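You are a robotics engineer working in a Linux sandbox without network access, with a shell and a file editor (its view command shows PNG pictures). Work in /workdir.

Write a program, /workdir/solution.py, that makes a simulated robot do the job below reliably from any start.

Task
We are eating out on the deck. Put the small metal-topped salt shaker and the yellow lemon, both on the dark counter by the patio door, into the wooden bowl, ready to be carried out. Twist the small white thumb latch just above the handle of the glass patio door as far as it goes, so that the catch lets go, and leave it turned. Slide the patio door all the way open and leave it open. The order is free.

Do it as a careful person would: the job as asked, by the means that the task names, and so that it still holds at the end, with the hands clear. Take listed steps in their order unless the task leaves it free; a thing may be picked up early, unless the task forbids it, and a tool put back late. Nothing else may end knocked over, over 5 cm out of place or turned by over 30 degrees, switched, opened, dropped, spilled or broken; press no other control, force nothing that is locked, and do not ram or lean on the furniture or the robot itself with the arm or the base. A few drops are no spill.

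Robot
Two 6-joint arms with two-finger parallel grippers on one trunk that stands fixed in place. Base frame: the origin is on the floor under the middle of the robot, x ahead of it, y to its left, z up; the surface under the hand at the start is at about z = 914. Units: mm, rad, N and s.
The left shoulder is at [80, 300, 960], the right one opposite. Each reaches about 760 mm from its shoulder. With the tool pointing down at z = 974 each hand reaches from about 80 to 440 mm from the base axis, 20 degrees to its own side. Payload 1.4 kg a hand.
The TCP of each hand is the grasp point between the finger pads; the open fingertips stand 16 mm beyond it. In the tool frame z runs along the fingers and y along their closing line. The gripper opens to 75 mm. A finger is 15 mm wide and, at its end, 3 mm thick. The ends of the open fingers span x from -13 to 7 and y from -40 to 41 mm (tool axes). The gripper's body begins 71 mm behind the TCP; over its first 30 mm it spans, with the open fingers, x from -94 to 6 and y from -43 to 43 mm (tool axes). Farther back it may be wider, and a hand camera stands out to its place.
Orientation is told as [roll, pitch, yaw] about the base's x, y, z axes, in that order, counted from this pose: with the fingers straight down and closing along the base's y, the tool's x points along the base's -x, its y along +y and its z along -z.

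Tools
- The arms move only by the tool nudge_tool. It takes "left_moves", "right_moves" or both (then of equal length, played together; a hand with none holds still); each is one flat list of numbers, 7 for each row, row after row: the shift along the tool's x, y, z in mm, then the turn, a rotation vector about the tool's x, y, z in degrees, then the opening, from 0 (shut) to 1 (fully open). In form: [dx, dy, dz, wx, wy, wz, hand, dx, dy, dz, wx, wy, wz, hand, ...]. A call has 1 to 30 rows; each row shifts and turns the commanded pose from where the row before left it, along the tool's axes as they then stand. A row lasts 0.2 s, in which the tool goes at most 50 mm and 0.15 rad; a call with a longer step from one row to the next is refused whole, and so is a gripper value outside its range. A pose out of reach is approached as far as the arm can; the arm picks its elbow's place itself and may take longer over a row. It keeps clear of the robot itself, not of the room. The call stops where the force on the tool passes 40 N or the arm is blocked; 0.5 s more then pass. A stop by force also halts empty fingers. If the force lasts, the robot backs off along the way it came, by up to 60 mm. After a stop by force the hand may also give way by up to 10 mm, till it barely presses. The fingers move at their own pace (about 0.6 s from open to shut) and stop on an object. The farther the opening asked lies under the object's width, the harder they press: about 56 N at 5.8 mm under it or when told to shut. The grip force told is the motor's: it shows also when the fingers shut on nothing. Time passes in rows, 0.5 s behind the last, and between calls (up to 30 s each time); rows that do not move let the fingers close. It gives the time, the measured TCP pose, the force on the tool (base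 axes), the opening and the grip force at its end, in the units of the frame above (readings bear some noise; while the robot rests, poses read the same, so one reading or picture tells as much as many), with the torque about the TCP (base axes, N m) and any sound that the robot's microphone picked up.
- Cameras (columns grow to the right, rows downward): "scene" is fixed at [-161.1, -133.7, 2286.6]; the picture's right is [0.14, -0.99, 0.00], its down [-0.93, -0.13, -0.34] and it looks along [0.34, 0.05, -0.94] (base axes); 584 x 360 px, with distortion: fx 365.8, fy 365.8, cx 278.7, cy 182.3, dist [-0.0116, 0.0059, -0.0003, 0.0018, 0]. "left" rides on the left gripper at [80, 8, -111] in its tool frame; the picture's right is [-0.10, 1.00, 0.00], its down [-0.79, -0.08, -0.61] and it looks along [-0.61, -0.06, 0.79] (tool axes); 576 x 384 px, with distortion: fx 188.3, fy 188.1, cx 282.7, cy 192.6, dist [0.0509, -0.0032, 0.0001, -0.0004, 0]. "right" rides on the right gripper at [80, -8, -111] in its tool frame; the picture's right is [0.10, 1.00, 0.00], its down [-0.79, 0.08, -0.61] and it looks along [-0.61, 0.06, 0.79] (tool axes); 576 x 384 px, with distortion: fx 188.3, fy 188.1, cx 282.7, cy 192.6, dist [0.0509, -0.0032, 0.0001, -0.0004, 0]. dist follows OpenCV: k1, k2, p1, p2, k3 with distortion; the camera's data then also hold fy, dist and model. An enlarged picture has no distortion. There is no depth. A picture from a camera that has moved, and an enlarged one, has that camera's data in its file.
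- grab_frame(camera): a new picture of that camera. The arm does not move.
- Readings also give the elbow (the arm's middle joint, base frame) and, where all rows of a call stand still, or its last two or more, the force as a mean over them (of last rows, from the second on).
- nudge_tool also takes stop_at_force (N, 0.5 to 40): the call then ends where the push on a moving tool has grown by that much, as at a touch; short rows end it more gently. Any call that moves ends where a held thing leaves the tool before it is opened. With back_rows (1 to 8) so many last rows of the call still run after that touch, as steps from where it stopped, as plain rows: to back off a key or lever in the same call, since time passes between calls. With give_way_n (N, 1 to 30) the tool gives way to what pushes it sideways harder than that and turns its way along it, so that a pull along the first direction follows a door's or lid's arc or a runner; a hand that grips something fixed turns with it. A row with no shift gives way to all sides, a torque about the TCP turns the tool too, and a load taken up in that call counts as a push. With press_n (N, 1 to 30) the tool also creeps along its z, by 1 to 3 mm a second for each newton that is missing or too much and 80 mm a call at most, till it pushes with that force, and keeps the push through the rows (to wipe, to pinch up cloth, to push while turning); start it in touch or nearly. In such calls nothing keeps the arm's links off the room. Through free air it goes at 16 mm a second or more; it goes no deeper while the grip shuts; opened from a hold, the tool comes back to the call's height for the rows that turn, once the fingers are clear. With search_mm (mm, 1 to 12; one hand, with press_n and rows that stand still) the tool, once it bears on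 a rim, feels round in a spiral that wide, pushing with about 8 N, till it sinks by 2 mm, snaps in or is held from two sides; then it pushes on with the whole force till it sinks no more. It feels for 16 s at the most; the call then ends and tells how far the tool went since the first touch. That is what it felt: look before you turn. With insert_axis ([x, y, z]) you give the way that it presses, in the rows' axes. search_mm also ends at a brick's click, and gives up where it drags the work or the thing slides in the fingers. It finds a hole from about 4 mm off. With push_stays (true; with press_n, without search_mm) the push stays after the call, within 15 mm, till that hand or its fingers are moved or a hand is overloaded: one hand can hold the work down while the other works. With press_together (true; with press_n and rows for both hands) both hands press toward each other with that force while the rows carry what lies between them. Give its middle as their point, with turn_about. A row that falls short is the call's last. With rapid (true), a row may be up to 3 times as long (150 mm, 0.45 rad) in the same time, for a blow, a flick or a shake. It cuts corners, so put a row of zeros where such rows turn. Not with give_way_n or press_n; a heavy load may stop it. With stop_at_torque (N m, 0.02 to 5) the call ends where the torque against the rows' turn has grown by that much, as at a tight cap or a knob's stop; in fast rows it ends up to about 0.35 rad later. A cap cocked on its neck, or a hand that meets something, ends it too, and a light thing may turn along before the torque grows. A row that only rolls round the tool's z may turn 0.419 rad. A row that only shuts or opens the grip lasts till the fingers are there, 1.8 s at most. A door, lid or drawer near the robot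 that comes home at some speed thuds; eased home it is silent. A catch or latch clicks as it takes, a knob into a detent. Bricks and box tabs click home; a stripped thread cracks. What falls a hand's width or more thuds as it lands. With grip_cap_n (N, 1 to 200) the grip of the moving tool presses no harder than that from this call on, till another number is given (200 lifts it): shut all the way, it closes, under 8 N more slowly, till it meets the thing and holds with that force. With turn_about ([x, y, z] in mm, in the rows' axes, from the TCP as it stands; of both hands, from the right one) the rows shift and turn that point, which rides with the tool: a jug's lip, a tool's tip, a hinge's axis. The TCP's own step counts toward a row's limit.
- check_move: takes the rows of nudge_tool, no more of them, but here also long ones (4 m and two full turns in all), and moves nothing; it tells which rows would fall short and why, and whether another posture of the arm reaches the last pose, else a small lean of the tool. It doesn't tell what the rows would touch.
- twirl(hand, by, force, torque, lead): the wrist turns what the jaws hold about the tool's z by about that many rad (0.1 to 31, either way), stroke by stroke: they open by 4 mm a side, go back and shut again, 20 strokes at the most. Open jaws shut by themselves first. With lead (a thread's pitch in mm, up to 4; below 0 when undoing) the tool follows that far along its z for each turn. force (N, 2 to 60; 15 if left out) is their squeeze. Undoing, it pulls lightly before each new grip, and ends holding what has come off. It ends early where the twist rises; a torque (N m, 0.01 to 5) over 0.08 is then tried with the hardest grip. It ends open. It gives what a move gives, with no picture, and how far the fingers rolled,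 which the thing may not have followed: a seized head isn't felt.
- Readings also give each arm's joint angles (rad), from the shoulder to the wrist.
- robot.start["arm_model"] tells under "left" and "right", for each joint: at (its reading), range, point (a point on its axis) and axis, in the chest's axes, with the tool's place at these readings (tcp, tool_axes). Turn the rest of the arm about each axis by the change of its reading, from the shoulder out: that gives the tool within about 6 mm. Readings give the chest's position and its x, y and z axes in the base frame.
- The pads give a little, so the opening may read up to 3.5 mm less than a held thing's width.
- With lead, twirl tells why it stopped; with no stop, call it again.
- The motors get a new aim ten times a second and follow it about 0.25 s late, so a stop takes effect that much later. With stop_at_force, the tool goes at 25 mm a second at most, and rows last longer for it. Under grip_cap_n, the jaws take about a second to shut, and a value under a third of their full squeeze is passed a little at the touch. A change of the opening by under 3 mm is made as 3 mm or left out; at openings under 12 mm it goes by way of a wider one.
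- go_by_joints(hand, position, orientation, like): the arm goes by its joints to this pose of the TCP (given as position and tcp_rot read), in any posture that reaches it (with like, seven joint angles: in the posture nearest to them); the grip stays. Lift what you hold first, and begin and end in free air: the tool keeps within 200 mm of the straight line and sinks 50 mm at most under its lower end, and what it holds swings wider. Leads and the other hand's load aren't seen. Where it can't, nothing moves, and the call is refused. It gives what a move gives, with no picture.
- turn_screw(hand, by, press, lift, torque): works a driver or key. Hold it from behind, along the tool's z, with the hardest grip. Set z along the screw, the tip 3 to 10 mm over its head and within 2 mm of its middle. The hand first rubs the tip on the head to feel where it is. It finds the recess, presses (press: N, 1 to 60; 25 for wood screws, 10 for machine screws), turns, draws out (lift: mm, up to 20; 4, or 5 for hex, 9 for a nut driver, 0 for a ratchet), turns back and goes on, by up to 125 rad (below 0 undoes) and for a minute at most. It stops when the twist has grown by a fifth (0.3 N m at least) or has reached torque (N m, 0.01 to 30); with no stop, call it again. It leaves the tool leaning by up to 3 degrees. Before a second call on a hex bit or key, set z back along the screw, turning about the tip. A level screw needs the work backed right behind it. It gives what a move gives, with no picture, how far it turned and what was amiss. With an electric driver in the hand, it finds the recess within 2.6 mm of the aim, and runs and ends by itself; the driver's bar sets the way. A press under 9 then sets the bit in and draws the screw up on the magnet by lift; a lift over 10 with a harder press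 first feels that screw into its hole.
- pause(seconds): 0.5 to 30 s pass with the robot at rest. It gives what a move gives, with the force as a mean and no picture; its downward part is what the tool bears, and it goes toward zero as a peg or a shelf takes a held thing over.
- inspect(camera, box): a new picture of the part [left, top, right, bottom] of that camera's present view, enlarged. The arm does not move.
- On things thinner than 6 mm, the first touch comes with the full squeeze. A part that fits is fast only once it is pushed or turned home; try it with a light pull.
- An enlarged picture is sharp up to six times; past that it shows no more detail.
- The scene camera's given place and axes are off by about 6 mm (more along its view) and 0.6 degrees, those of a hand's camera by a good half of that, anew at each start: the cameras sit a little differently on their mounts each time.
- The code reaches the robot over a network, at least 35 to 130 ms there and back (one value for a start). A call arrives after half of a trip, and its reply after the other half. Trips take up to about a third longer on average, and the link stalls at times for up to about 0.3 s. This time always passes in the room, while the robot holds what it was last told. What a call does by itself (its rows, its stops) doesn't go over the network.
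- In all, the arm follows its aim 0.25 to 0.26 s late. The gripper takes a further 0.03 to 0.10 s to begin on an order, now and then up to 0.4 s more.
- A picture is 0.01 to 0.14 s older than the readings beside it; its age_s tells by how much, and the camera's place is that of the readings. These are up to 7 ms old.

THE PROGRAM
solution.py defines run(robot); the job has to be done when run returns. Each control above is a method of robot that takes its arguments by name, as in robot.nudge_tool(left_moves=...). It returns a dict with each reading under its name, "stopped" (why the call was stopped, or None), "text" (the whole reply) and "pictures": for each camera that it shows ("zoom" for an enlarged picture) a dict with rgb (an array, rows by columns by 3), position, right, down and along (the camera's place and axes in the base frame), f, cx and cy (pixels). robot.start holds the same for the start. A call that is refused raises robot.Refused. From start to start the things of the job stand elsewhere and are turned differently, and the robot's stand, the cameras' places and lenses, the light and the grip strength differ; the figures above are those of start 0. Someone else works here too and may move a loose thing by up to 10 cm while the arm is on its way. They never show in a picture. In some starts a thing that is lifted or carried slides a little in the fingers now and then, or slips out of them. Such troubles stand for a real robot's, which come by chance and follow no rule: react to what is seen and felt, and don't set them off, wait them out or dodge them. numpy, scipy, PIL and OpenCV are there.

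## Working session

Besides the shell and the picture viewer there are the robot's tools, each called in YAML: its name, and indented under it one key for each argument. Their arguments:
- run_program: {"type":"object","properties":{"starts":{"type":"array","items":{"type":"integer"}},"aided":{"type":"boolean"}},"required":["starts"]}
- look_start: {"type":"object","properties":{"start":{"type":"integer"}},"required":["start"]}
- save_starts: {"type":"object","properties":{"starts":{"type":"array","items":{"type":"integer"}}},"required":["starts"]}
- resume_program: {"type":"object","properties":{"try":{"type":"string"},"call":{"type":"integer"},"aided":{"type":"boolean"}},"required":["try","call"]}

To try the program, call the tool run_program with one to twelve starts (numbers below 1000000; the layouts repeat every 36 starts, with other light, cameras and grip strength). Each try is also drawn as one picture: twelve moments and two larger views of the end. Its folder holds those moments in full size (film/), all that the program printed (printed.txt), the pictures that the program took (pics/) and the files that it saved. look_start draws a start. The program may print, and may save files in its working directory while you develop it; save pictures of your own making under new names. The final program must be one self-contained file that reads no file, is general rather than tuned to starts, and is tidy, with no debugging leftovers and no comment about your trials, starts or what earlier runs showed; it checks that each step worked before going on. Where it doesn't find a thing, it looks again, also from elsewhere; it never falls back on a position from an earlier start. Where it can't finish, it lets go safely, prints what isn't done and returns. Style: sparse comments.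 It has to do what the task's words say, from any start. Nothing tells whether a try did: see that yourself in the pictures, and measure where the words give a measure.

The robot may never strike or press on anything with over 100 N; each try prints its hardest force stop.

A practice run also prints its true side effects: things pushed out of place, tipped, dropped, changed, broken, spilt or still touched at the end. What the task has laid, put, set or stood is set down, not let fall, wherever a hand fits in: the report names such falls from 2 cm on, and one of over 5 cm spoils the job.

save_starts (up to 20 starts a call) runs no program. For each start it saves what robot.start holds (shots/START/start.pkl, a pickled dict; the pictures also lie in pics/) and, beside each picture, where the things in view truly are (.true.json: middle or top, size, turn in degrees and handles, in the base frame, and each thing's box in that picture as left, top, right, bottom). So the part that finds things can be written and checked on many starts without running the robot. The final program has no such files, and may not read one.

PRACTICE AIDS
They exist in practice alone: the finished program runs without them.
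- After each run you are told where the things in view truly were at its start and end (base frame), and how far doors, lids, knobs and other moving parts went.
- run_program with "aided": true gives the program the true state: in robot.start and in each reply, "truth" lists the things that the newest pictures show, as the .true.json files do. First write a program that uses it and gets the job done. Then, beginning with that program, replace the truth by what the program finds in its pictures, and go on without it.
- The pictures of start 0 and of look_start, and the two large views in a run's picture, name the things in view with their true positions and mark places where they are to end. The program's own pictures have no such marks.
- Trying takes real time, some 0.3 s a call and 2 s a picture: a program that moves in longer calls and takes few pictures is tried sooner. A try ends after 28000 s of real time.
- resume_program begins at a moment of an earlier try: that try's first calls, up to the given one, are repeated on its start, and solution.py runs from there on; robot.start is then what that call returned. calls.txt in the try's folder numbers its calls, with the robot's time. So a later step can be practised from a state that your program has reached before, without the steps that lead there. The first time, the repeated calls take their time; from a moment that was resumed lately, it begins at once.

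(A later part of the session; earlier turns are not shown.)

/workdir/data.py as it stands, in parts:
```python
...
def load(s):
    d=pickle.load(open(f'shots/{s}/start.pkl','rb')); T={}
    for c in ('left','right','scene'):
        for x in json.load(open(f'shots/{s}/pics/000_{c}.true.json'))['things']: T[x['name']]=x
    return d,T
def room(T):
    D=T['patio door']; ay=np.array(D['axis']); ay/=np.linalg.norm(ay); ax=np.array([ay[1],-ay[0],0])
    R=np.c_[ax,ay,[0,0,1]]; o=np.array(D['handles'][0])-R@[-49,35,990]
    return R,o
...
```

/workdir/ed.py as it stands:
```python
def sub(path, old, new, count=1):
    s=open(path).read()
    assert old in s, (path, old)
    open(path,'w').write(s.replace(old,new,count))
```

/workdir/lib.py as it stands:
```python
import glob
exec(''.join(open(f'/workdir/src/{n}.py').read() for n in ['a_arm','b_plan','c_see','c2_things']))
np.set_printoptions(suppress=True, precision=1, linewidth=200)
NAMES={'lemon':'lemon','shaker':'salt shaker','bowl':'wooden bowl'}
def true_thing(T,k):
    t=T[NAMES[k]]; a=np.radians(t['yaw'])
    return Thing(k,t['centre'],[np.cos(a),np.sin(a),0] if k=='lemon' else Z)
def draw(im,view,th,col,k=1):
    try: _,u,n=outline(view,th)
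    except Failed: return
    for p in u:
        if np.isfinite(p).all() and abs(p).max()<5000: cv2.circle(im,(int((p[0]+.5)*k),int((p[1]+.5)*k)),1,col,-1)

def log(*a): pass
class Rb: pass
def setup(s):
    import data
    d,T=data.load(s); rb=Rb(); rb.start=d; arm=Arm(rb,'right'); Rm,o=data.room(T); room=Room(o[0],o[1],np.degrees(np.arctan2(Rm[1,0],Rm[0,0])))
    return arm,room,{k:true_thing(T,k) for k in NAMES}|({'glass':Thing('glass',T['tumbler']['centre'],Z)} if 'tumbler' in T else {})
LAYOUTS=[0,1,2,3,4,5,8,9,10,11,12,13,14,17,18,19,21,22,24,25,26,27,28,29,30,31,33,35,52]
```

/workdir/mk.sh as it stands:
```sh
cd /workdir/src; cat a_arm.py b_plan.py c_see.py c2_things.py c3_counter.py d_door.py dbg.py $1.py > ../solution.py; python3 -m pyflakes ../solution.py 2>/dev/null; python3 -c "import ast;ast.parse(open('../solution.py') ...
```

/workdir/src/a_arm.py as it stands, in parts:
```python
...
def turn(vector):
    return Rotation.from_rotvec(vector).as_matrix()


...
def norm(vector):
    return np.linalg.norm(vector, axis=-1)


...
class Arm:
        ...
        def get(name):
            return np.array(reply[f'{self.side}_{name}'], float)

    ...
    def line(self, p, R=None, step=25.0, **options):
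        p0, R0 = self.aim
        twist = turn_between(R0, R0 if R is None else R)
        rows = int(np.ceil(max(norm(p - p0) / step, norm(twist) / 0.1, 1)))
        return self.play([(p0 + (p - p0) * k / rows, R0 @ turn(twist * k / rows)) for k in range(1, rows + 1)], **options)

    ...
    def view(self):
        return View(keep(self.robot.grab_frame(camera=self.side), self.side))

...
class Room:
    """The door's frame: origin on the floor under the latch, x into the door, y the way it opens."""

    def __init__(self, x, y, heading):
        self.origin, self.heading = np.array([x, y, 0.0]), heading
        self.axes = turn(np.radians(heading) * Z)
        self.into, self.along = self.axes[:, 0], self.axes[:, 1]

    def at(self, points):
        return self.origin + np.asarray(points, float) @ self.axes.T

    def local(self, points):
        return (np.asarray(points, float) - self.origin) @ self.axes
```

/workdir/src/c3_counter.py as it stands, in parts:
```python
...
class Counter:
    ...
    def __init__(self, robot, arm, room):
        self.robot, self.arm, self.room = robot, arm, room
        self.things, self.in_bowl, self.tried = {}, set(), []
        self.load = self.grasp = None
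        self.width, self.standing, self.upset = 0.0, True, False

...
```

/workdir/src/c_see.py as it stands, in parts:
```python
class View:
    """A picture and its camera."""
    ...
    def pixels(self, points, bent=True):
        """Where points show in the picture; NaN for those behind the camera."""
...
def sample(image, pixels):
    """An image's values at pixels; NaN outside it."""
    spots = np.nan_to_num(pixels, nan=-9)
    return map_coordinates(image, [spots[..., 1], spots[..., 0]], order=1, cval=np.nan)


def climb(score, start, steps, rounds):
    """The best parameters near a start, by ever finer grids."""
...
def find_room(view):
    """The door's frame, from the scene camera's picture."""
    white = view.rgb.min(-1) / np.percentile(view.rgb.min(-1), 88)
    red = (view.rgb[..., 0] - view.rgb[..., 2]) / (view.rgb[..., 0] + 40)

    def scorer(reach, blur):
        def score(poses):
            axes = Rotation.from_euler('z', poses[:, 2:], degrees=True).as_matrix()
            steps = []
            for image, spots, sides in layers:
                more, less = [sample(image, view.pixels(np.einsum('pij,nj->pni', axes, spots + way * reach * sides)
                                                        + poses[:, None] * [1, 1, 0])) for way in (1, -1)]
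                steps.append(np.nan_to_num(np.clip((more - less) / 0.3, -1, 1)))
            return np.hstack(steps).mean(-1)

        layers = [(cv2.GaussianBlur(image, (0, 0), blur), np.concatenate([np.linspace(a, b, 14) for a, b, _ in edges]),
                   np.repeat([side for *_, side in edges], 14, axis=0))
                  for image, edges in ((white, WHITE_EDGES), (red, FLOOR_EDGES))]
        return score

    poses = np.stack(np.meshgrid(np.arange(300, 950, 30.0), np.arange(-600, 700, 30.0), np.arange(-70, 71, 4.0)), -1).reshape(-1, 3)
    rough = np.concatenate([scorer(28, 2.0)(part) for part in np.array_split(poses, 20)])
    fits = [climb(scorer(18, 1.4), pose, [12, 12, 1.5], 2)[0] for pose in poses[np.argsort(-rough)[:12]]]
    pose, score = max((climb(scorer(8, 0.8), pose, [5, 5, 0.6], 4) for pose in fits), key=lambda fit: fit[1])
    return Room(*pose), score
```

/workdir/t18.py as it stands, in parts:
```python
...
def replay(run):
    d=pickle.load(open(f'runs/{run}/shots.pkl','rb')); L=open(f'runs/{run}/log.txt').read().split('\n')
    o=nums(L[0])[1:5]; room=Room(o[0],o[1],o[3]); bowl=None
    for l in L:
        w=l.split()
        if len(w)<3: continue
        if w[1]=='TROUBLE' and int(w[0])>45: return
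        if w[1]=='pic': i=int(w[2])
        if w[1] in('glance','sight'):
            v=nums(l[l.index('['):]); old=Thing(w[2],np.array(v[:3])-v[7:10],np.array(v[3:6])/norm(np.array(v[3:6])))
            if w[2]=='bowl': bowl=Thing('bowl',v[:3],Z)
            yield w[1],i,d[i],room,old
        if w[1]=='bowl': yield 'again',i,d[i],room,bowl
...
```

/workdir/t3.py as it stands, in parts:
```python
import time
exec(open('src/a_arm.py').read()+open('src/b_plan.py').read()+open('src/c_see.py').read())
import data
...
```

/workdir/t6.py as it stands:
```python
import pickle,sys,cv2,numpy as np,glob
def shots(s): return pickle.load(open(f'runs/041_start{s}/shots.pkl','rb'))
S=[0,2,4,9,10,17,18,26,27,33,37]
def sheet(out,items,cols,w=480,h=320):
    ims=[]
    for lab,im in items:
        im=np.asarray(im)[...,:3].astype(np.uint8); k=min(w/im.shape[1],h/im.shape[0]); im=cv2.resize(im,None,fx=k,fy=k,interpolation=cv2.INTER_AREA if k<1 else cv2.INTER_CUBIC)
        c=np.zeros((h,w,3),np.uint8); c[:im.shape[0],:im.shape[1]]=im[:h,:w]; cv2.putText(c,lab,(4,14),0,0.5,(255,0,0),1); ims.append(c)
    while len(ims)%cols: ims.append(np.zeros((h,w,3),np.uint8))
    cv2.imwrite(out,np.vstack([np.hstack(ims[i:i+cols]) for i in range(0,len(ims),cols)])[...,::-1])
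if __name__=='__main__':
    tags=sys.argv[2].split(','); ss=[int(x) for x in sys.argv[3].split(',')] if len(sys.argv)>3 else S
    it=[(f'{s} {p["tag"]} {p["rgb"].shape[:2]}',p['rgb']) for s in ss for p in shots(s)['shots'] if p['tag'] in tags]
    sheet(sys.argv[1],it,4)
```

View /workdir/v/a.png

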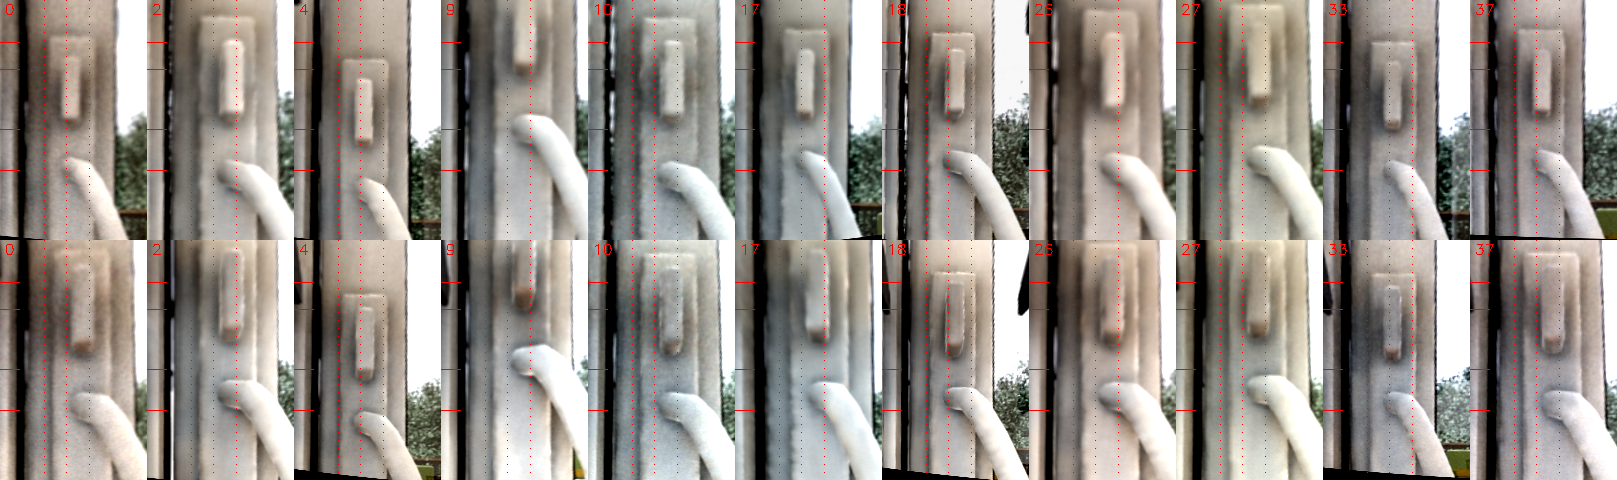

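```bash
cd /workdir && cat > src/c4_hardware.py <<'E'


# Edges of the door's leaf: two ends, the lighter side, the number of points. The bow is given by its middle line.
LEAF_EDGES = [((7, -33, 850), (7, -33, 1220), Y, 24), ((15, 36, 850), (15, 36, 1220), -Y, 24),
              ((0, -17, 885), (0, -17, 1163), Y, 24), ((0, 17, 885), (0, 17, 1163), -Y, 24),
              ((0, -14, 1168), (0, 14, 1168), -Z, 7), ((0, -14, 880), (0, 14, 880), Z, 7)]
PADDLE_EDGES = [((-16, -6.5, -32), (-16, -6.5, 4), Y, 8), ((-16, 6.5, -32), (-16, 6.5, 4), -Y, 8),
                ((-16, -4, 8), (-16, 4, 8), -Z, 4), ((-17, -4, -36), (-17, 4, -36), Z, 4)]
BOW = np.array([[-6, 4, 1072], [-18, 13, 1069], [-28, 20, 1054], [-37, 26, 1035], [-46, 33, 1010], [-49, 35, 988.0]])
LATCH_PIVOT = np.array([0, 0, 1140.0])


def edge_points(edges):
    return (np.concatenate([np.linspace(a, b, count) for a, b, _, count in edges]),
            np.concatenate([[side] * count for *_, side, count in edges]))


def leaf_points(eye, latch_angle):
    """Points on the edges of the door's leaf as seen from a place, and their lighter sides."""
    bow = np.vstack([BOW, BOW[-2::-1] * [1, 1, -1] + 1976 * Z])
    middles = np.concatenate([np.linspace(a, b, 3)[:2] for a, b in zip(bow, bow[1:])])
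    sides = np.cross(np.gradient(middles, axis=0), middles - eye)
    sides /= norm(sides)[:, None]
    paddle, paddle_sides = (part @ turn(np.radians(latch_angle) * X) for part in edge_points(PADDLE_EDGES))
    parts = [edge_points(LEAF_EDGES), (middles - 8.5 * sides, sides), (middles + 8.5 * sides, -sides), (paddle + LATCH_PIVOT, paddle_sides)]
    return map(np.concatenate, zip(*parts))


def find_leaf(view, leaf, target, reach, latch_angle=0):
    """The frame of the door's leaf where a hand's camera sees it round a target, the hand's roll and the match's worth."""
    grey = np.log(view.rgb.mean(-1) + 10)
    points, sides = leaf_points(leaf.local(view.position), latch_angle)
    shown = np.isfinite(sample(grey, view.pixels(leaf.at(points)))) & (abs(points[:, 2] - target[2]) < 130)
    points, sides, centre = points[shown] - target, sides[shown], leaf.at(target)
    ray = leaf.axes.T @ (centre - view.position) / norm(centre - view.position)
    ways = np.array([ray / ray[0], Y, Z])
    pixel = norm(centre - view.position) / view.focal[0]

    def scorer(width):
        image = cv2.GaussianBlur(grey, (0, 0), max(0.5 * width / pixel, 0.6))

        def score(fits):
            rolls, shifts = turn(fits[:, 3:] / 100 * X), target + fits[:, None, :3] @ ways
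            light, dark = [sample(image, view.pixels(leaf.at((points + way * width * sides) @ rolls + shifts))) for way in (1, -1)]
            return np.nan_to_num(np.tanh((light - dark) / 0.07)).mean(-1)
        return score

    span = np.arange(-reach, reach + 1, 4.0)
    fits = np.stack(np.meshgrid(span[::4], span, span[abs(span) < 45][::2], np.arange(-10, 11, 4.0)), -1).reshape(-1, 4)
    rough = np.concatenate([scorer(3.5)(part) for part in np.array_split(fits, 8)])
    fits = [climb(scorer(2.5), fit, [5, 1.3, 2.5, 1.3], 2)[0] for fit in fits[np.argsort(-rough)[:8]]]
    fit, score = climb(scorer(1.5), fits[np.argmax(scorer(1.5)(np.array(fits)))], [2, 0.7, 1, 0.7], 3)
    return Room(leaf.at(fit[:3] @ ways), leaf.heading), np.degrees(fit[3] / 100), score
E
python3 - <<'E'
from ed import sub
sub('src/a_arm.py','''    def __init__(self, x, y, heading):
        self.origin, self.heading = np.array([x, y, 0.0]), heading''','''    def __init__(self, origin, heading):
        self.origin, self.heading = np.array(origin, float), heading''')
sub('src/c_see.py','return Room(*pose), score','return Room(pose * [1, 1, 0], pose[2]), score')
sub('lib.py',"'c2_things']","'c2_things','c4_hardware']")
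sub('lib.py',"Room(o[0],o[1],np","Room([o[0],o[1],0],np")
sub('t18.py',"Room(o[0],o[1],o[3])","Room(o[:3],o[3])")
sub('mk.sh',"c3_counter.py","c3_counter.py c4_hardware.py")
E
cat > t21.py <<'E'
from lib import *
from t6 import shots,sheet,S
import time,sys,pickle
from multiprocessing import Pool
TAGS=('latch130','latch60','bar130','bar60')
def work(s):
    d=shots(s); x,y,h=d['room']; room=Room([x,y,0],h); out=[]; rng=np.random.default_rng(s)
    for p in d['shots']:
        if p['tag'] not in TAGS: continue
        v=View(p); target=np.array([0,0,1122.] if 'latch' in p['tag'] else [-49,35,980.]); t0=time.time()
        leaf,roll,sc=find_leaf(v,Room(room.origin+rng.uniform(-20,20,3)*[1,1,0],h),target,60)
        out.append((s,p['tag'],v,leaf,roll,sc,room.local(leaf.origin),target,time.time()-t0))
    return out
if __name__=='__main__':
  res=sum(Pool(8).map(work,S),[]); it=[]; pickle.dump(res,open('leaf.pkl','wb'))
  for s,tag,v,leaf,roll,sc,off,target,dt in res:
    print(f'{s:2d}' if tag=='latch130' else '',off.round().astype(int),f'r{roll:.1f} {sc:.2f}',end=' |' if tag!='bar60' else f' {dt:.1f}s\n')
    pts,_=leaf_points(leaf.local(v.position),0); u=v.pixels(leaf.at((pts-target)@turn(np.radians(roll)*X)+target)); K=3
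    c=v.pixels(leaf.at(target+[0,0,-25 if 'latch' in tag else 50])); im=v.rgb; m=np.median(im[int(c[1])-10:int(c[1])+10,int(c[0])-10:int(c[0])+10]); im=np.clip((im/m-1)*220+150,0,255).astype(np.uint8)
    im=cv2.resize(im,None,fx=K,fy=K,interpolation=cv2.INTER_CUBIC)
    for q in u:
        if np.isfinite(q).all() and abs(q).max()<999: cv2.circle(im,(int((q[0]+.5)*K),int((q[1]+.5)*K)),2,(255,0,0),-1)
    c=(c*K).astype(int); it.append((tag,str(s),im[max(c[1]-260,0):c[1]+260,c[0]-160:c[0]+160][::-1]))
  sheet('v/a.png',[(l,im) for T in sys.argv[1].split(',') for t,l,im in it if t==T and l!='37'],10,190,310)
E
nproc; time python3 t21.py latch130,latch60,bar130
```

```text
2
 0 [ 0 -4 -1] r0.7 0.67 | [ 1 -3 -1] r1.1 0.61 | [ 2  2 -2] r-1.4 0.70 | [ 9  0 -2] r-1.6 0.72 3.2s
 2 [-16   1   3] r1.7 0.68 | [-76  19  -2] r-3.9 0.39 | [ 30  -3 -14] r-5.2 0.62 | [42 -6 -1] r-4.8 0.47 3.8s
 4 [11 -1 -4] r-1.3 0.77 | [14  1  2] r-1.3 0.70 | [12 -8  7] r3.6 0.58 | [ 9 -3  8] r3.1 0.51 3.8s
 9 [-5  0 40] r-2.4 0.64 | [-25  37  25] r-0.6 0.42 | [29 -6 28] r3.8 0.53 | [26 -6 29] r3.0 0.50 3.8s
10 [-15  -2   5] r-3.3 0.65 | [-61  18  16] r-0.1 0.36 | [ 0 -9 22] r5.2 0.69 | [-4 -8 21] r5.3 0.71 3.9s
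17 [11 -7 13] r1.6 0.68 | [-14   0  -2] r2.5 0.66 | [-3 -5  9] r2.4 0.48 | [17 -8 32] r1.4 0.45 3.7s
18 [-13  -1   9] r-0.9 0.64 | [-65  18  10] r-2.3 0.47 | [-7 -8 15] r1.0 0.56 | [  9 -10  34] r1.0 0.50 3.2s
26 [-10  -6   7] r-1.2 0.64 | [-8 -3  7] r-0.0 0.57 | [13 -6 -4] r-0.5 0.68 | [ 9 -4 -4] r-0.7 0.69 3.8s
27 [-18  -5  13] r1.4 0.63 | [-70  20  13] r4.4 0.44 | [ 3  5 12] r1.7 0.57 | [-1  4 12] r0.9 0.58 1.3s
33 [ 1  1 14] r1.0 0.71 | [ 7 -2  9] r1.5 0.72 | [17 -1 -2] r-0.2 0.59 | [25 -1 16] r0.1 0.51 1.2s
37 [-19  -4   5] r3.8 0.62 | [  6 -67   4] r3.2 0.57 | [ 19 -11  17] r0.2 0.71 | [ 15 -12  16] r0.8 0.69 1.0s
real	0m19.579s
user	0m33.060s
sys	0m4.305s
```

View /workdir/v/a.png

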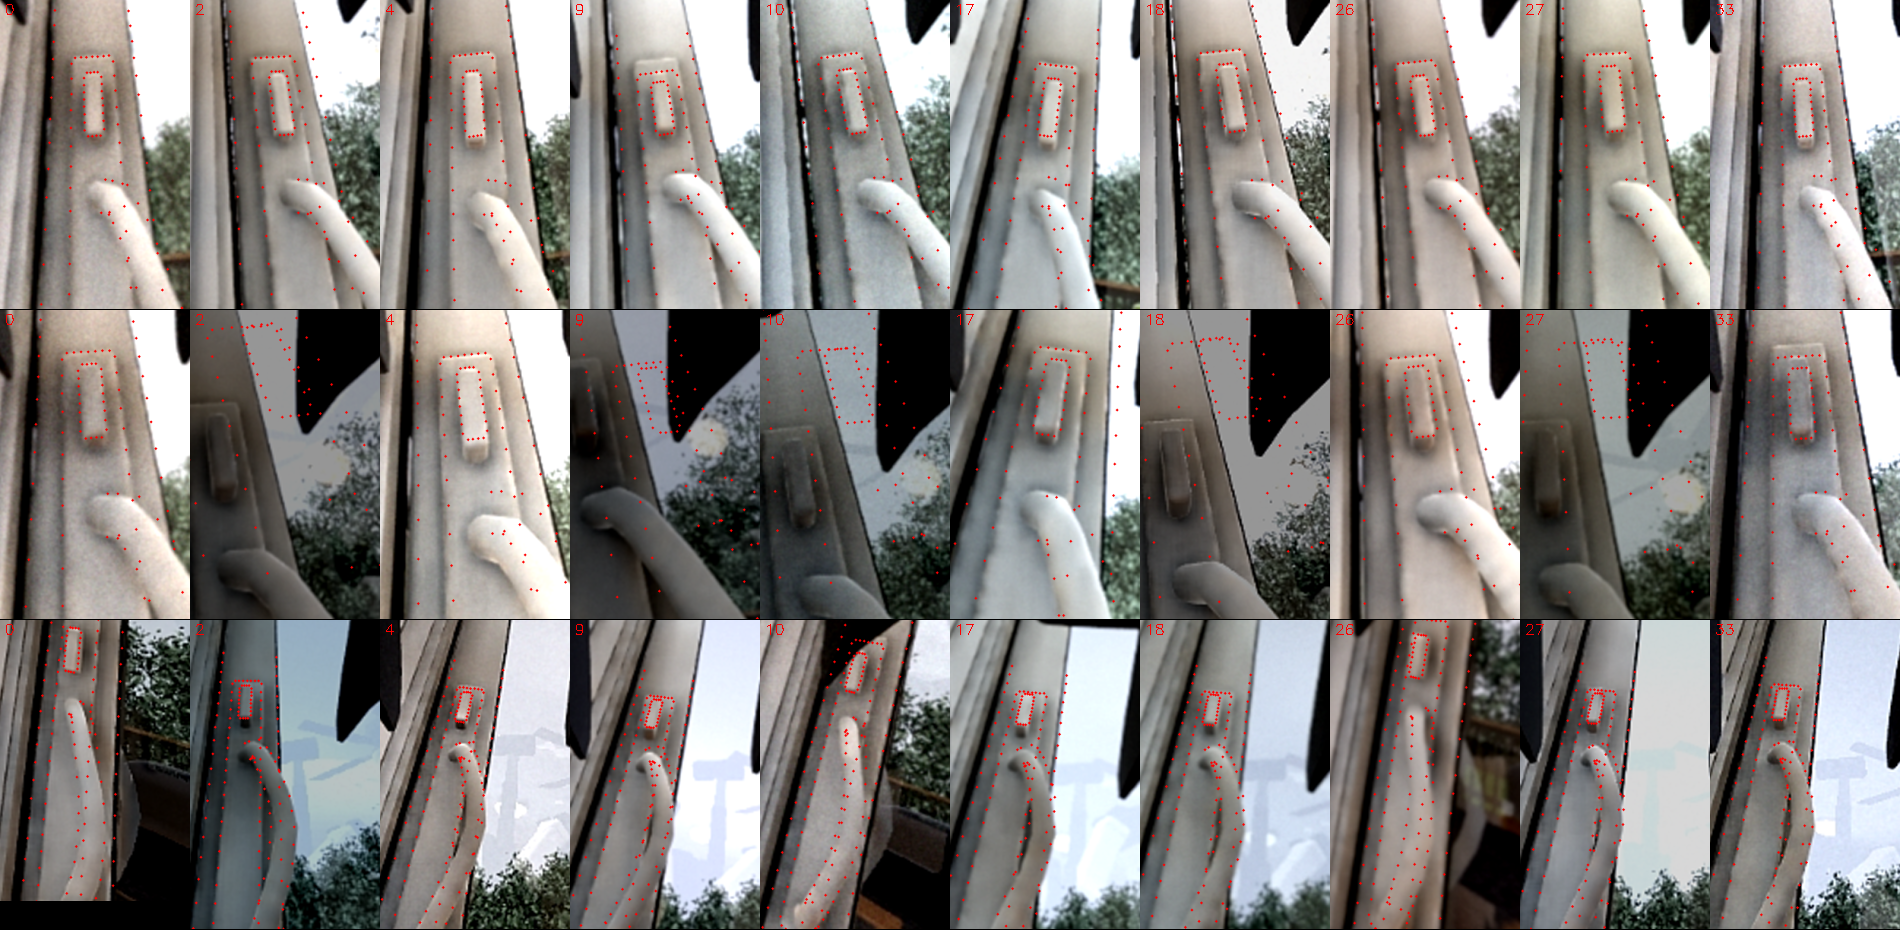

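```bash
cd /workdir && cat > t22.py <<'E'
from lib import *
import pickle
from scipy.optimize import minimize
res=pickle.load(open('leaf.pkl','rb'))
first={(s,tag[:3]):(leaf,roll) for s,tag,v,leaf,roll,sc,off,target,dt in res if '130' in tag}
V=[]
for s,tag,v,leaf,roll,sc,off,target,dt in res:
    if 'bar' in tag and s in (0,10,26,37): continue
    leaf,roll=first[s,tag[:3]]; px=norm(leaf.at(target)-v.position)/v.focal[0]
    V.append(dict(s=s,tag=tag,v=v,leaf=leaf,target=target,pose=np.array([0,0,0,np.radians(roll)*100,0.]),off=off if '130' in tag else V[-1]['off'],ims={w:cv2.GaussianBlur(np.log(v.rgb.mean(-1)+10),(0,0),max(.5*w/px,.6)) for w in (1.5,3)}))
M=dict(gapy=-33,gapx=7,gly=34,glx=12,top=1168,bot=880,px=-16,pw=6.5,pt=8,pb=-36,r=8.5,mid=988,u0=8,z0=1072,u1=22,z1=1069,u2=34,z2=1054,u3=45,z3=1035,u4=57,z4=1010,u5=60,ang=35.5)
def model(m,eye):
    E=[((m['gapx'],m['gapy'],850),(m['gapx'],m['gapy'],1220),Y,24),((m['glx'],m['gly'],850),(m['glx'],m['gly'],1220),-Y,24),((0,-17,885),(0,-17,1163),Y,24),((0,17,885),(0,17,1163),-Y,24),((0,-14,m['top']),(0,14,m['top']),-Z,7),((0,-14,m['bot']),(0,14,m['bot']),Z,7)]
    x,w=m['px'],m['pw']; E+=[((x,-w,1108),(x,-w,1144),Y,8),((x,w,1108),(x,w,1144),-Y,8),((x,-4,1140+m['pt']),(x,4,1140+m['pt']),-Z,4),((x,-4,1140+m['pb']),(x,4,1140+m['pb']),Z,4)]
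    a=np.radians(m['ang']); B=np.array([[-m[f'u{i}']*np.cos(a),m[f'u{i}']*np.sin(a),m.get(f'z{i}',m['mid'])] for i in range(6)])
    bow=np.vstack([B,B[-2::-1]*[1,1,-1]+2*m['mid']*Z]); mid=np.concatenate([np.linspace(a,b,3)[:2] for a,b in zip(bow,bow[1:])])
    sd=np.cross(np.gradient(mid,axis=0),mid-eye); sd/=norm(sd)[:,None]
    return list(map(np.concatenate,zip(edge_points(E),(mid-m['r']*sd,sd),(mid+m['r']*sd,-sd))))
def sc(c,ps,poses,w,each=False):
    pts,sd=ps; keep=abs(pts[:,2]-c['target'][2])<(200 if 'bar' in c['tag'] else 140); pts,sd=pts[keep],sd[keep]
    R=turn(poses[:,3:4]/100*X+poses[:,4:5]/100*Y); a,b=[sample(c['ims'][w],c['v'].pixels(c['leaf'].at((pts-c['target']+k*w*sd)@R+c['target']+poses[:,None,:3]))) for k in (1,-1)]
    t=np.tanh((a-b)/0.1); return np.nan_to_num(t).mean(-1)
for it,w in enumerate((3,3,1.5,1.5,1.5)):
    for c in V:
        ps=model(M,c['leaf'].local(c['v'].position)); rng=np.random.default_rng(it)
        ray=c['target']-c['leaf'].local(c['v'].position); ray/=ray[0]
        for k in (1,1,.7,.5,.3,.2,.1):
            d=rng.normal(size=(300,5))*[7,1.5,3,1.2,5]*k*(w/2); d[:,1:3]+=d[:,:1]*ray[1:]; d[0]=0; P=c['pose']+d; c['pose']=P[np.argmax(sc(c,ps,P,w)-0.0001*P[:,4]**2)]
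    tot=lambda m: np.mean([sc(c,model(m,c['leaf'].local(c['v'].position)),c['pose'][None],w)[0] for c in V])
    for k in M:
        tries=M[k]+np.array([0,-1,1,-2.5,2.5,-5,5])*(0.4 if k in('r','pw') else 1)*w/2; M[k]=tries[np.argmax([tot({**M,k:t}) for t in tries])]
    print(f'{tot(M):.3f}',{k:round(float(v),1) for k,v in M.items()} if it in(2,4) else '')
for T in ('latch130','latch60','bar130','bar60'):
    A=np.array([np.r_[c['off']+c['pose'][:3],c['pose'][3:]*.573] for c in V if c['tag']==T]); print(T,A.mean(0),A.std(0))
for c in V:
    if 'latch' in c['tag']: print(c['s'],(c['off']+c['pose'][:3]).round(),c['pose'][3:]*.573,end='\n' if '60' in c['tag'] else ' | ')
E
time python3 t22.py
```

```text
0.605 
0.630 
0.667 {'gapy': -35.2, 'gapx': 5.5, 'gly': 34.0, 'glx': 18.0, 'top': 1168.0, 'bot': 880.0, 'px': -17.5, 'pw': 6.5, 'pt': 8.0, 'pb': -35.2, 'r': 7.0, 'mid': 990.2, 'u0': 15.5, 'z0': 1070.5, 'u1': 18.2, 'z1': 1067.5, 'u2': 30.2, 'z2': 1055.5, 'u3': 41.6, 'z3': 1038.8, 'u4': 51.0, 'z4': 1025.8, 'u5': 66.0, 'ang': 34.0}
0.680 
0.682 {'gapy': -35.2, 'gapx': 5.5, 'gly': 34.0, 'glx': 19.5, 'top': 1168.0, 'bot': 880.0, 'px': -16.8, 'pw': 6.5, 'pt': 8.0, 'pb': -35.2, 'r': 7.0, 'mid': 990.2, 'u0': 15.5, 'z0': 1070.5, 'u1': 18.2, 'z1': 1067.5, 'u2': 29.5, 'z2': 1055.5, 'u3': 40.1, 'z3': 1040.2, 'u4': 50.2, 'z4': 1025.8, 'u5': 66.8, 'ang': 34.0}
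latch130 [-2.6 -1.5 11.1 -0.2  2.5] [7.6 2.8 9.9 1.7 1.7]
latch60 [-3.  -1.8 10.4  0.   0.7] [6.9 2.  9.3 1.7 2. ]
bar130 [ 6.9 -2.1  5.9  0.9 -0.3] [10.1  4.   7.8  2.7  1.3]
bar60 [ 5.3 -1.3  7.4  0.8 -0.5] [11.3  3.1  6.4  2.7  1.2]
0 [13. -5.  4.] [-0.2  4.3] | 0 [ 9. -3.  5.] [-0.3  2. ]
2 [ 0.  2. 10.] [-0.7  3.2] | 2 [-5.  3. 10.] [-0.   0.3]
4 [ 2.  0. -8.] [-0.6  1.8] | 4 [ 4.  1. -6.] [-1.   1.2]
9 [-16.   0.  35.] [-1.9 -1.6] | 9 [-16.  -2.  35.] [-1.4  1. ]
10 [-6.  0.  9.] [-2.8  2.6] | 10 [-6. -3.  9.] [-2.9  1.5]
17 [ 4. -6.  8.] [1.4 4.5] | 17 [ 4. -2.  4.] [ 1.6 -2.6]
18 [-2.  1. 14.] [-1.2  1.7] | 18 [-2.  0. 14.] [-0.9  0.8]
26 [-3. -5. 10.] [-1.9  1.7] | 26 [ 1. -4. 13.] [-1.4  2. ]
27 [-11.  -4.  17.] [0.9 2.2] | 27 [-5. -3. 14.] [ 2. -4.]
33 [-0.  2. 12.] [1.  4.7] | 33 [-5. -3.  9.] [1.3 3.1]
37 [-10.  -2.  10.] [3.5 2.9] | 37 [-12.  -3.   9.] [3.3 2.5]
real	0m32.413s
user	0m29.840s
sys	0m2.517s
```

```bash
cd /workdir && cat > src/c4_hardware.py <<'E'


# Edges of the door's leaf: two ends, the lighter side, the number of points. The bow is given by its middle line.
LEAF_EDGES = [((6, -35, 850), (6, -35, 1220), Y, 24), ((19, 34, 850), (19, 34, 1220), -Y, 24),
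              ((0, -17, 885), (0, -17, 1163), Y, 24), ((0, 17, 885), (0, 17, 1163), -Y, 24),
              ((0, -14, 1168), (0, 14, 1168), -Z, 7), ((0, -14, 880), (0, 14, 880), Z, 7)]
PADDLE_EDGES = [((-17, -6.5, -32), (-17, -6.5, 4), Y, 8), ((-17, 6.5, -32), (-17, 6.5, 4), -Y, 8),
                ((-17, -4, 8), (-17, 4, 8), -Z, 4), ((-17, -4, -35), (-17, 4, -35), Z, 4)]
BOW = np.array([[-8, 5, 1073], [-15, 10, 1068], [-25, 17, 1056], [-34, 23, 1040], [-43, 30, 1020], [-51, 35, 990.0]])
LATCH_PIVOT = np.array([0, 0, 1140.0])


def edge_points(edges):
    return (np.concatenate([np.linspace(a, b, count) for a, b, _, count in edges]),
            np.concatenate([[side] * count for *_, side, count in edges]))


def paddle_points(angle):
    points, sides = (part @ turn(np.radians(angle) * X) for part in edge_points(PADDLE_EDGES))
    return points + LATCH_PIVOT, sides


def bow_points(eye):
    bow = np.vstack([BOW, BOW[-2::-1] * [1, 1, -1] + 2 * BOW[-1] * Z])
    middles = np.concatenate([np.linspace(a, b, 3)[:2] for a, b in zip(bow, bow[1:])])
    sides = np.cross(np.gradient(middles, axis=0), middles - eye)
    sides /= norm(sides)[:, None]
    return np.vstack([middles - 7.5 * sides, middles + 7.5 * sides]), np.vstack([sides, -sides])


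def find_leaf(view, leaf, target, reach, latch):
    """The frame of the door's leaf as a hand's camera sees it round a target; also its roll, the latch's angle and the match's worth."""
    grey = np.log(view.rgb.mean(-1) + 10)
    parts = edge_points(LEAF_EDGES), bow_points(leaf.local(view.position)), paddle_points(latch)
    points, sides = map(np.concatenate, zip(*parts))
    shown = np.isfinite(sample(grey, view.pixels(leaf.at(points)))) & (abs(points[:, 2] - target[2]) < 160)
    ray = target - leaf.local(view.position)
    ways = np.array([ray / ray[0], Y, Z])

    def scorer(width, points=points[shown], sides=sides[shown]):
        def score(fits):
            rolls, shifts = turn(fits[:, 3:] / 100 * X), target + fits[:, None, :3] @ ways
            light, dark = [sample(image, view.pixels(leaf.at((points - target + way * sides) @ rolls + shifts))) for way in (width, -width)]
            return np.nan_to_num(np.tanh((light - dark) / 0.08)).mean(-1)

        image = cv2.GaussianBlur(grey, (0, 0), max(0.5 * width * view.focal[0] / norm(ray), 0.6))
        return score

    spans = [np.linspace(-share * reach, share * reach, count) for share, count in ((0.8, 7), (1, 31), (0.8, 13))]
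    fits = np.stack(np.meshgrid(*spans, np.arange(-10, 11, 4.0)), -1).reshape(-1, 4)
    rough = np.concatenate([scorer(3.5)(part) for part in np.array_split(fits, 8)])
    fits = np.array([climb(scorer(2.5), fit, [5, 1.3, 2.5, 1.3], 2)[0] for fit in fits[np.argsort(-rough)[:10]]])
    fit, score = climb(scorer(1.5), fits[np.argmax(scorer(1.5)(fits))], [2, 0.7, 1, 0.7], 3)
    latch = max(range(0, 60, 2), key=lambda angle: scorer(2, *paddle_points(angle))(fit[None])[0])
    return Room(leaf.at(fit[:3] @ ways), leaf.heading), np.degrees(fit[3] / 100), latch, score
E
cat > t21.py <<'E'
from lib import *
from t6 import shots,sheet,S
import time,sys,pickle
from multiprocessing import Pool
TAGS=('latch130','latch60','bar130','bar60')
def work(s):
    d=shots(s); x,y,h=d['room']; room=Room([x,y,0],h); out=''; rng=np.random.default_rng(s+int(sys.argv[1]))
    for p in d['shots']:
        if p['tag'] not in TAGS: continue
        v=View(p); target=np.array([0,0,1122.] if 'latch' in p['tag'] else [-49,35,980.]); t0=time.time(); far='130' in p['tag']
        leaf,roll,a,sc=find_leaf(v,Room(room.origin+rng.uniform(-30,30,3)*[1,1,0],h) if far else leaf,target,60 if far else 12,0)
        out+=f'{room.local(leaf.origin).round().astype(int)} r{roll:.1f} a{a} {sc:.2f} |'
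        if far: out+=f'(false {find_leaf(v,Room(room.at([0,110*rng.choice([-1,1]),0]),h),target,60,0)[3]:.2f})'
    return f'{s:2d} '+out
if __name__=='__main__': print('\n'.join(Pool(2).map(work,S)))
E
time python3 t21.py 1
```

```text
 0 [ 5 -5  1] r-0.3 a0 0.77 |(false 0.38)[ 5 -3  2] r-0.3 a0 0.71 |[ 9  0 -3] r-1.2 a0 0.80 |(false 0.62)[ 9  0 -3] r-1.0 a0 0.79 |
 2 [-9  1  6] r-0.6 a0 0.75 |(false 0.38)[-6  3  9] r-0.1 a0 0.68 |[ 27  -1 -13] r-5.1 a0 0.71 |(false 0.29)[ 29  -3 -10] r-5.0 a2 0.72 |
 4 [ -2   0 -10] r-0.9 a0 0.83 |(false 0.36)[ -3   0 -10] r-1.2 a0 0.87 |[ 9 -6  7] r3.1 a0 0.74 |(false 0.50)[ 7 -2  8] r3.3 a0 0.71 |
 9 [-12   0  38] r-1.7 a0 0.72 |(false 0.38)[-9  0 37] r-1.5 a2 0.60 |[11 -3 12] r3.4 a0 0.72 |(false 0.48)[10 -2 11] r3.6 a0 0.66 |
10 [-14  -1   5] r-2.8 a2 0.82 |(false 0.35)[-12  -4   4] r-2.8 a0 0.73 |[-10  -6  19] r5.4 a0 0.77 |(false 0.59)[ 1 -7 22] r4.8 a0 0.78 |
17 [-1 -6  6] r1.3 a0 0.81 |(false 0.48)[ 5 -2  5] r1.5 a0 0.75 |[ 0 -5 10] r1.5 a0 0.64 |(false 0.54)[-1 -3 11] r1.5 a0 0.61 |
18 [-5  1 12] r-1.3 a0 0.83 |(false 0.36)[ 6  2 15] r-0.6 a2 0.67 |[-8 -7 14] r1.4 a0 0.69 |(false 0.49)[-9 -5 15] r1.4 a0 0.65 |
26 [-6 -6  8] r-1.7 a0 0.78 |(false 0.45)[-3 -5 10] r-1.4 a0 0.68 |[ 3 -2 -5] r-0.4 a0 0.77 |(false 0.36)[ 5 -3 -4] r-0.5 a0 0.76 |
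27 [-14  -4  15] r0.9 a0 0.78 |(false 0.37)[-5 -3 14] r1.4 a0 0.67 |[ 3  6 12] r1.6 a0 0.73 |(false 0.45)[-3  5 11] r1.4 a2 0.71 |
33 [-12   1   7] r1.1 a0 0.83 |(false 0.44)[ 3 -2  7] r1.7 a2 0.77 |[18 -1 -1] r0.5 a0 0.73 |(false 0.31)[12  1  1] r0.2 a0 0.70 |
37 [-18  -3   6] r3.3 a0 0.81 |(false 0.47)[-16  -4   6] r3.3 a0 0.73 |[ 19 -10  15] r0.5 a6 0.81 |(false 0.36)[ 18 -11  16] r0.3 a2 0.80 |
real	0m32.925s
user	0m54.694s
sys	0m5.038s
```

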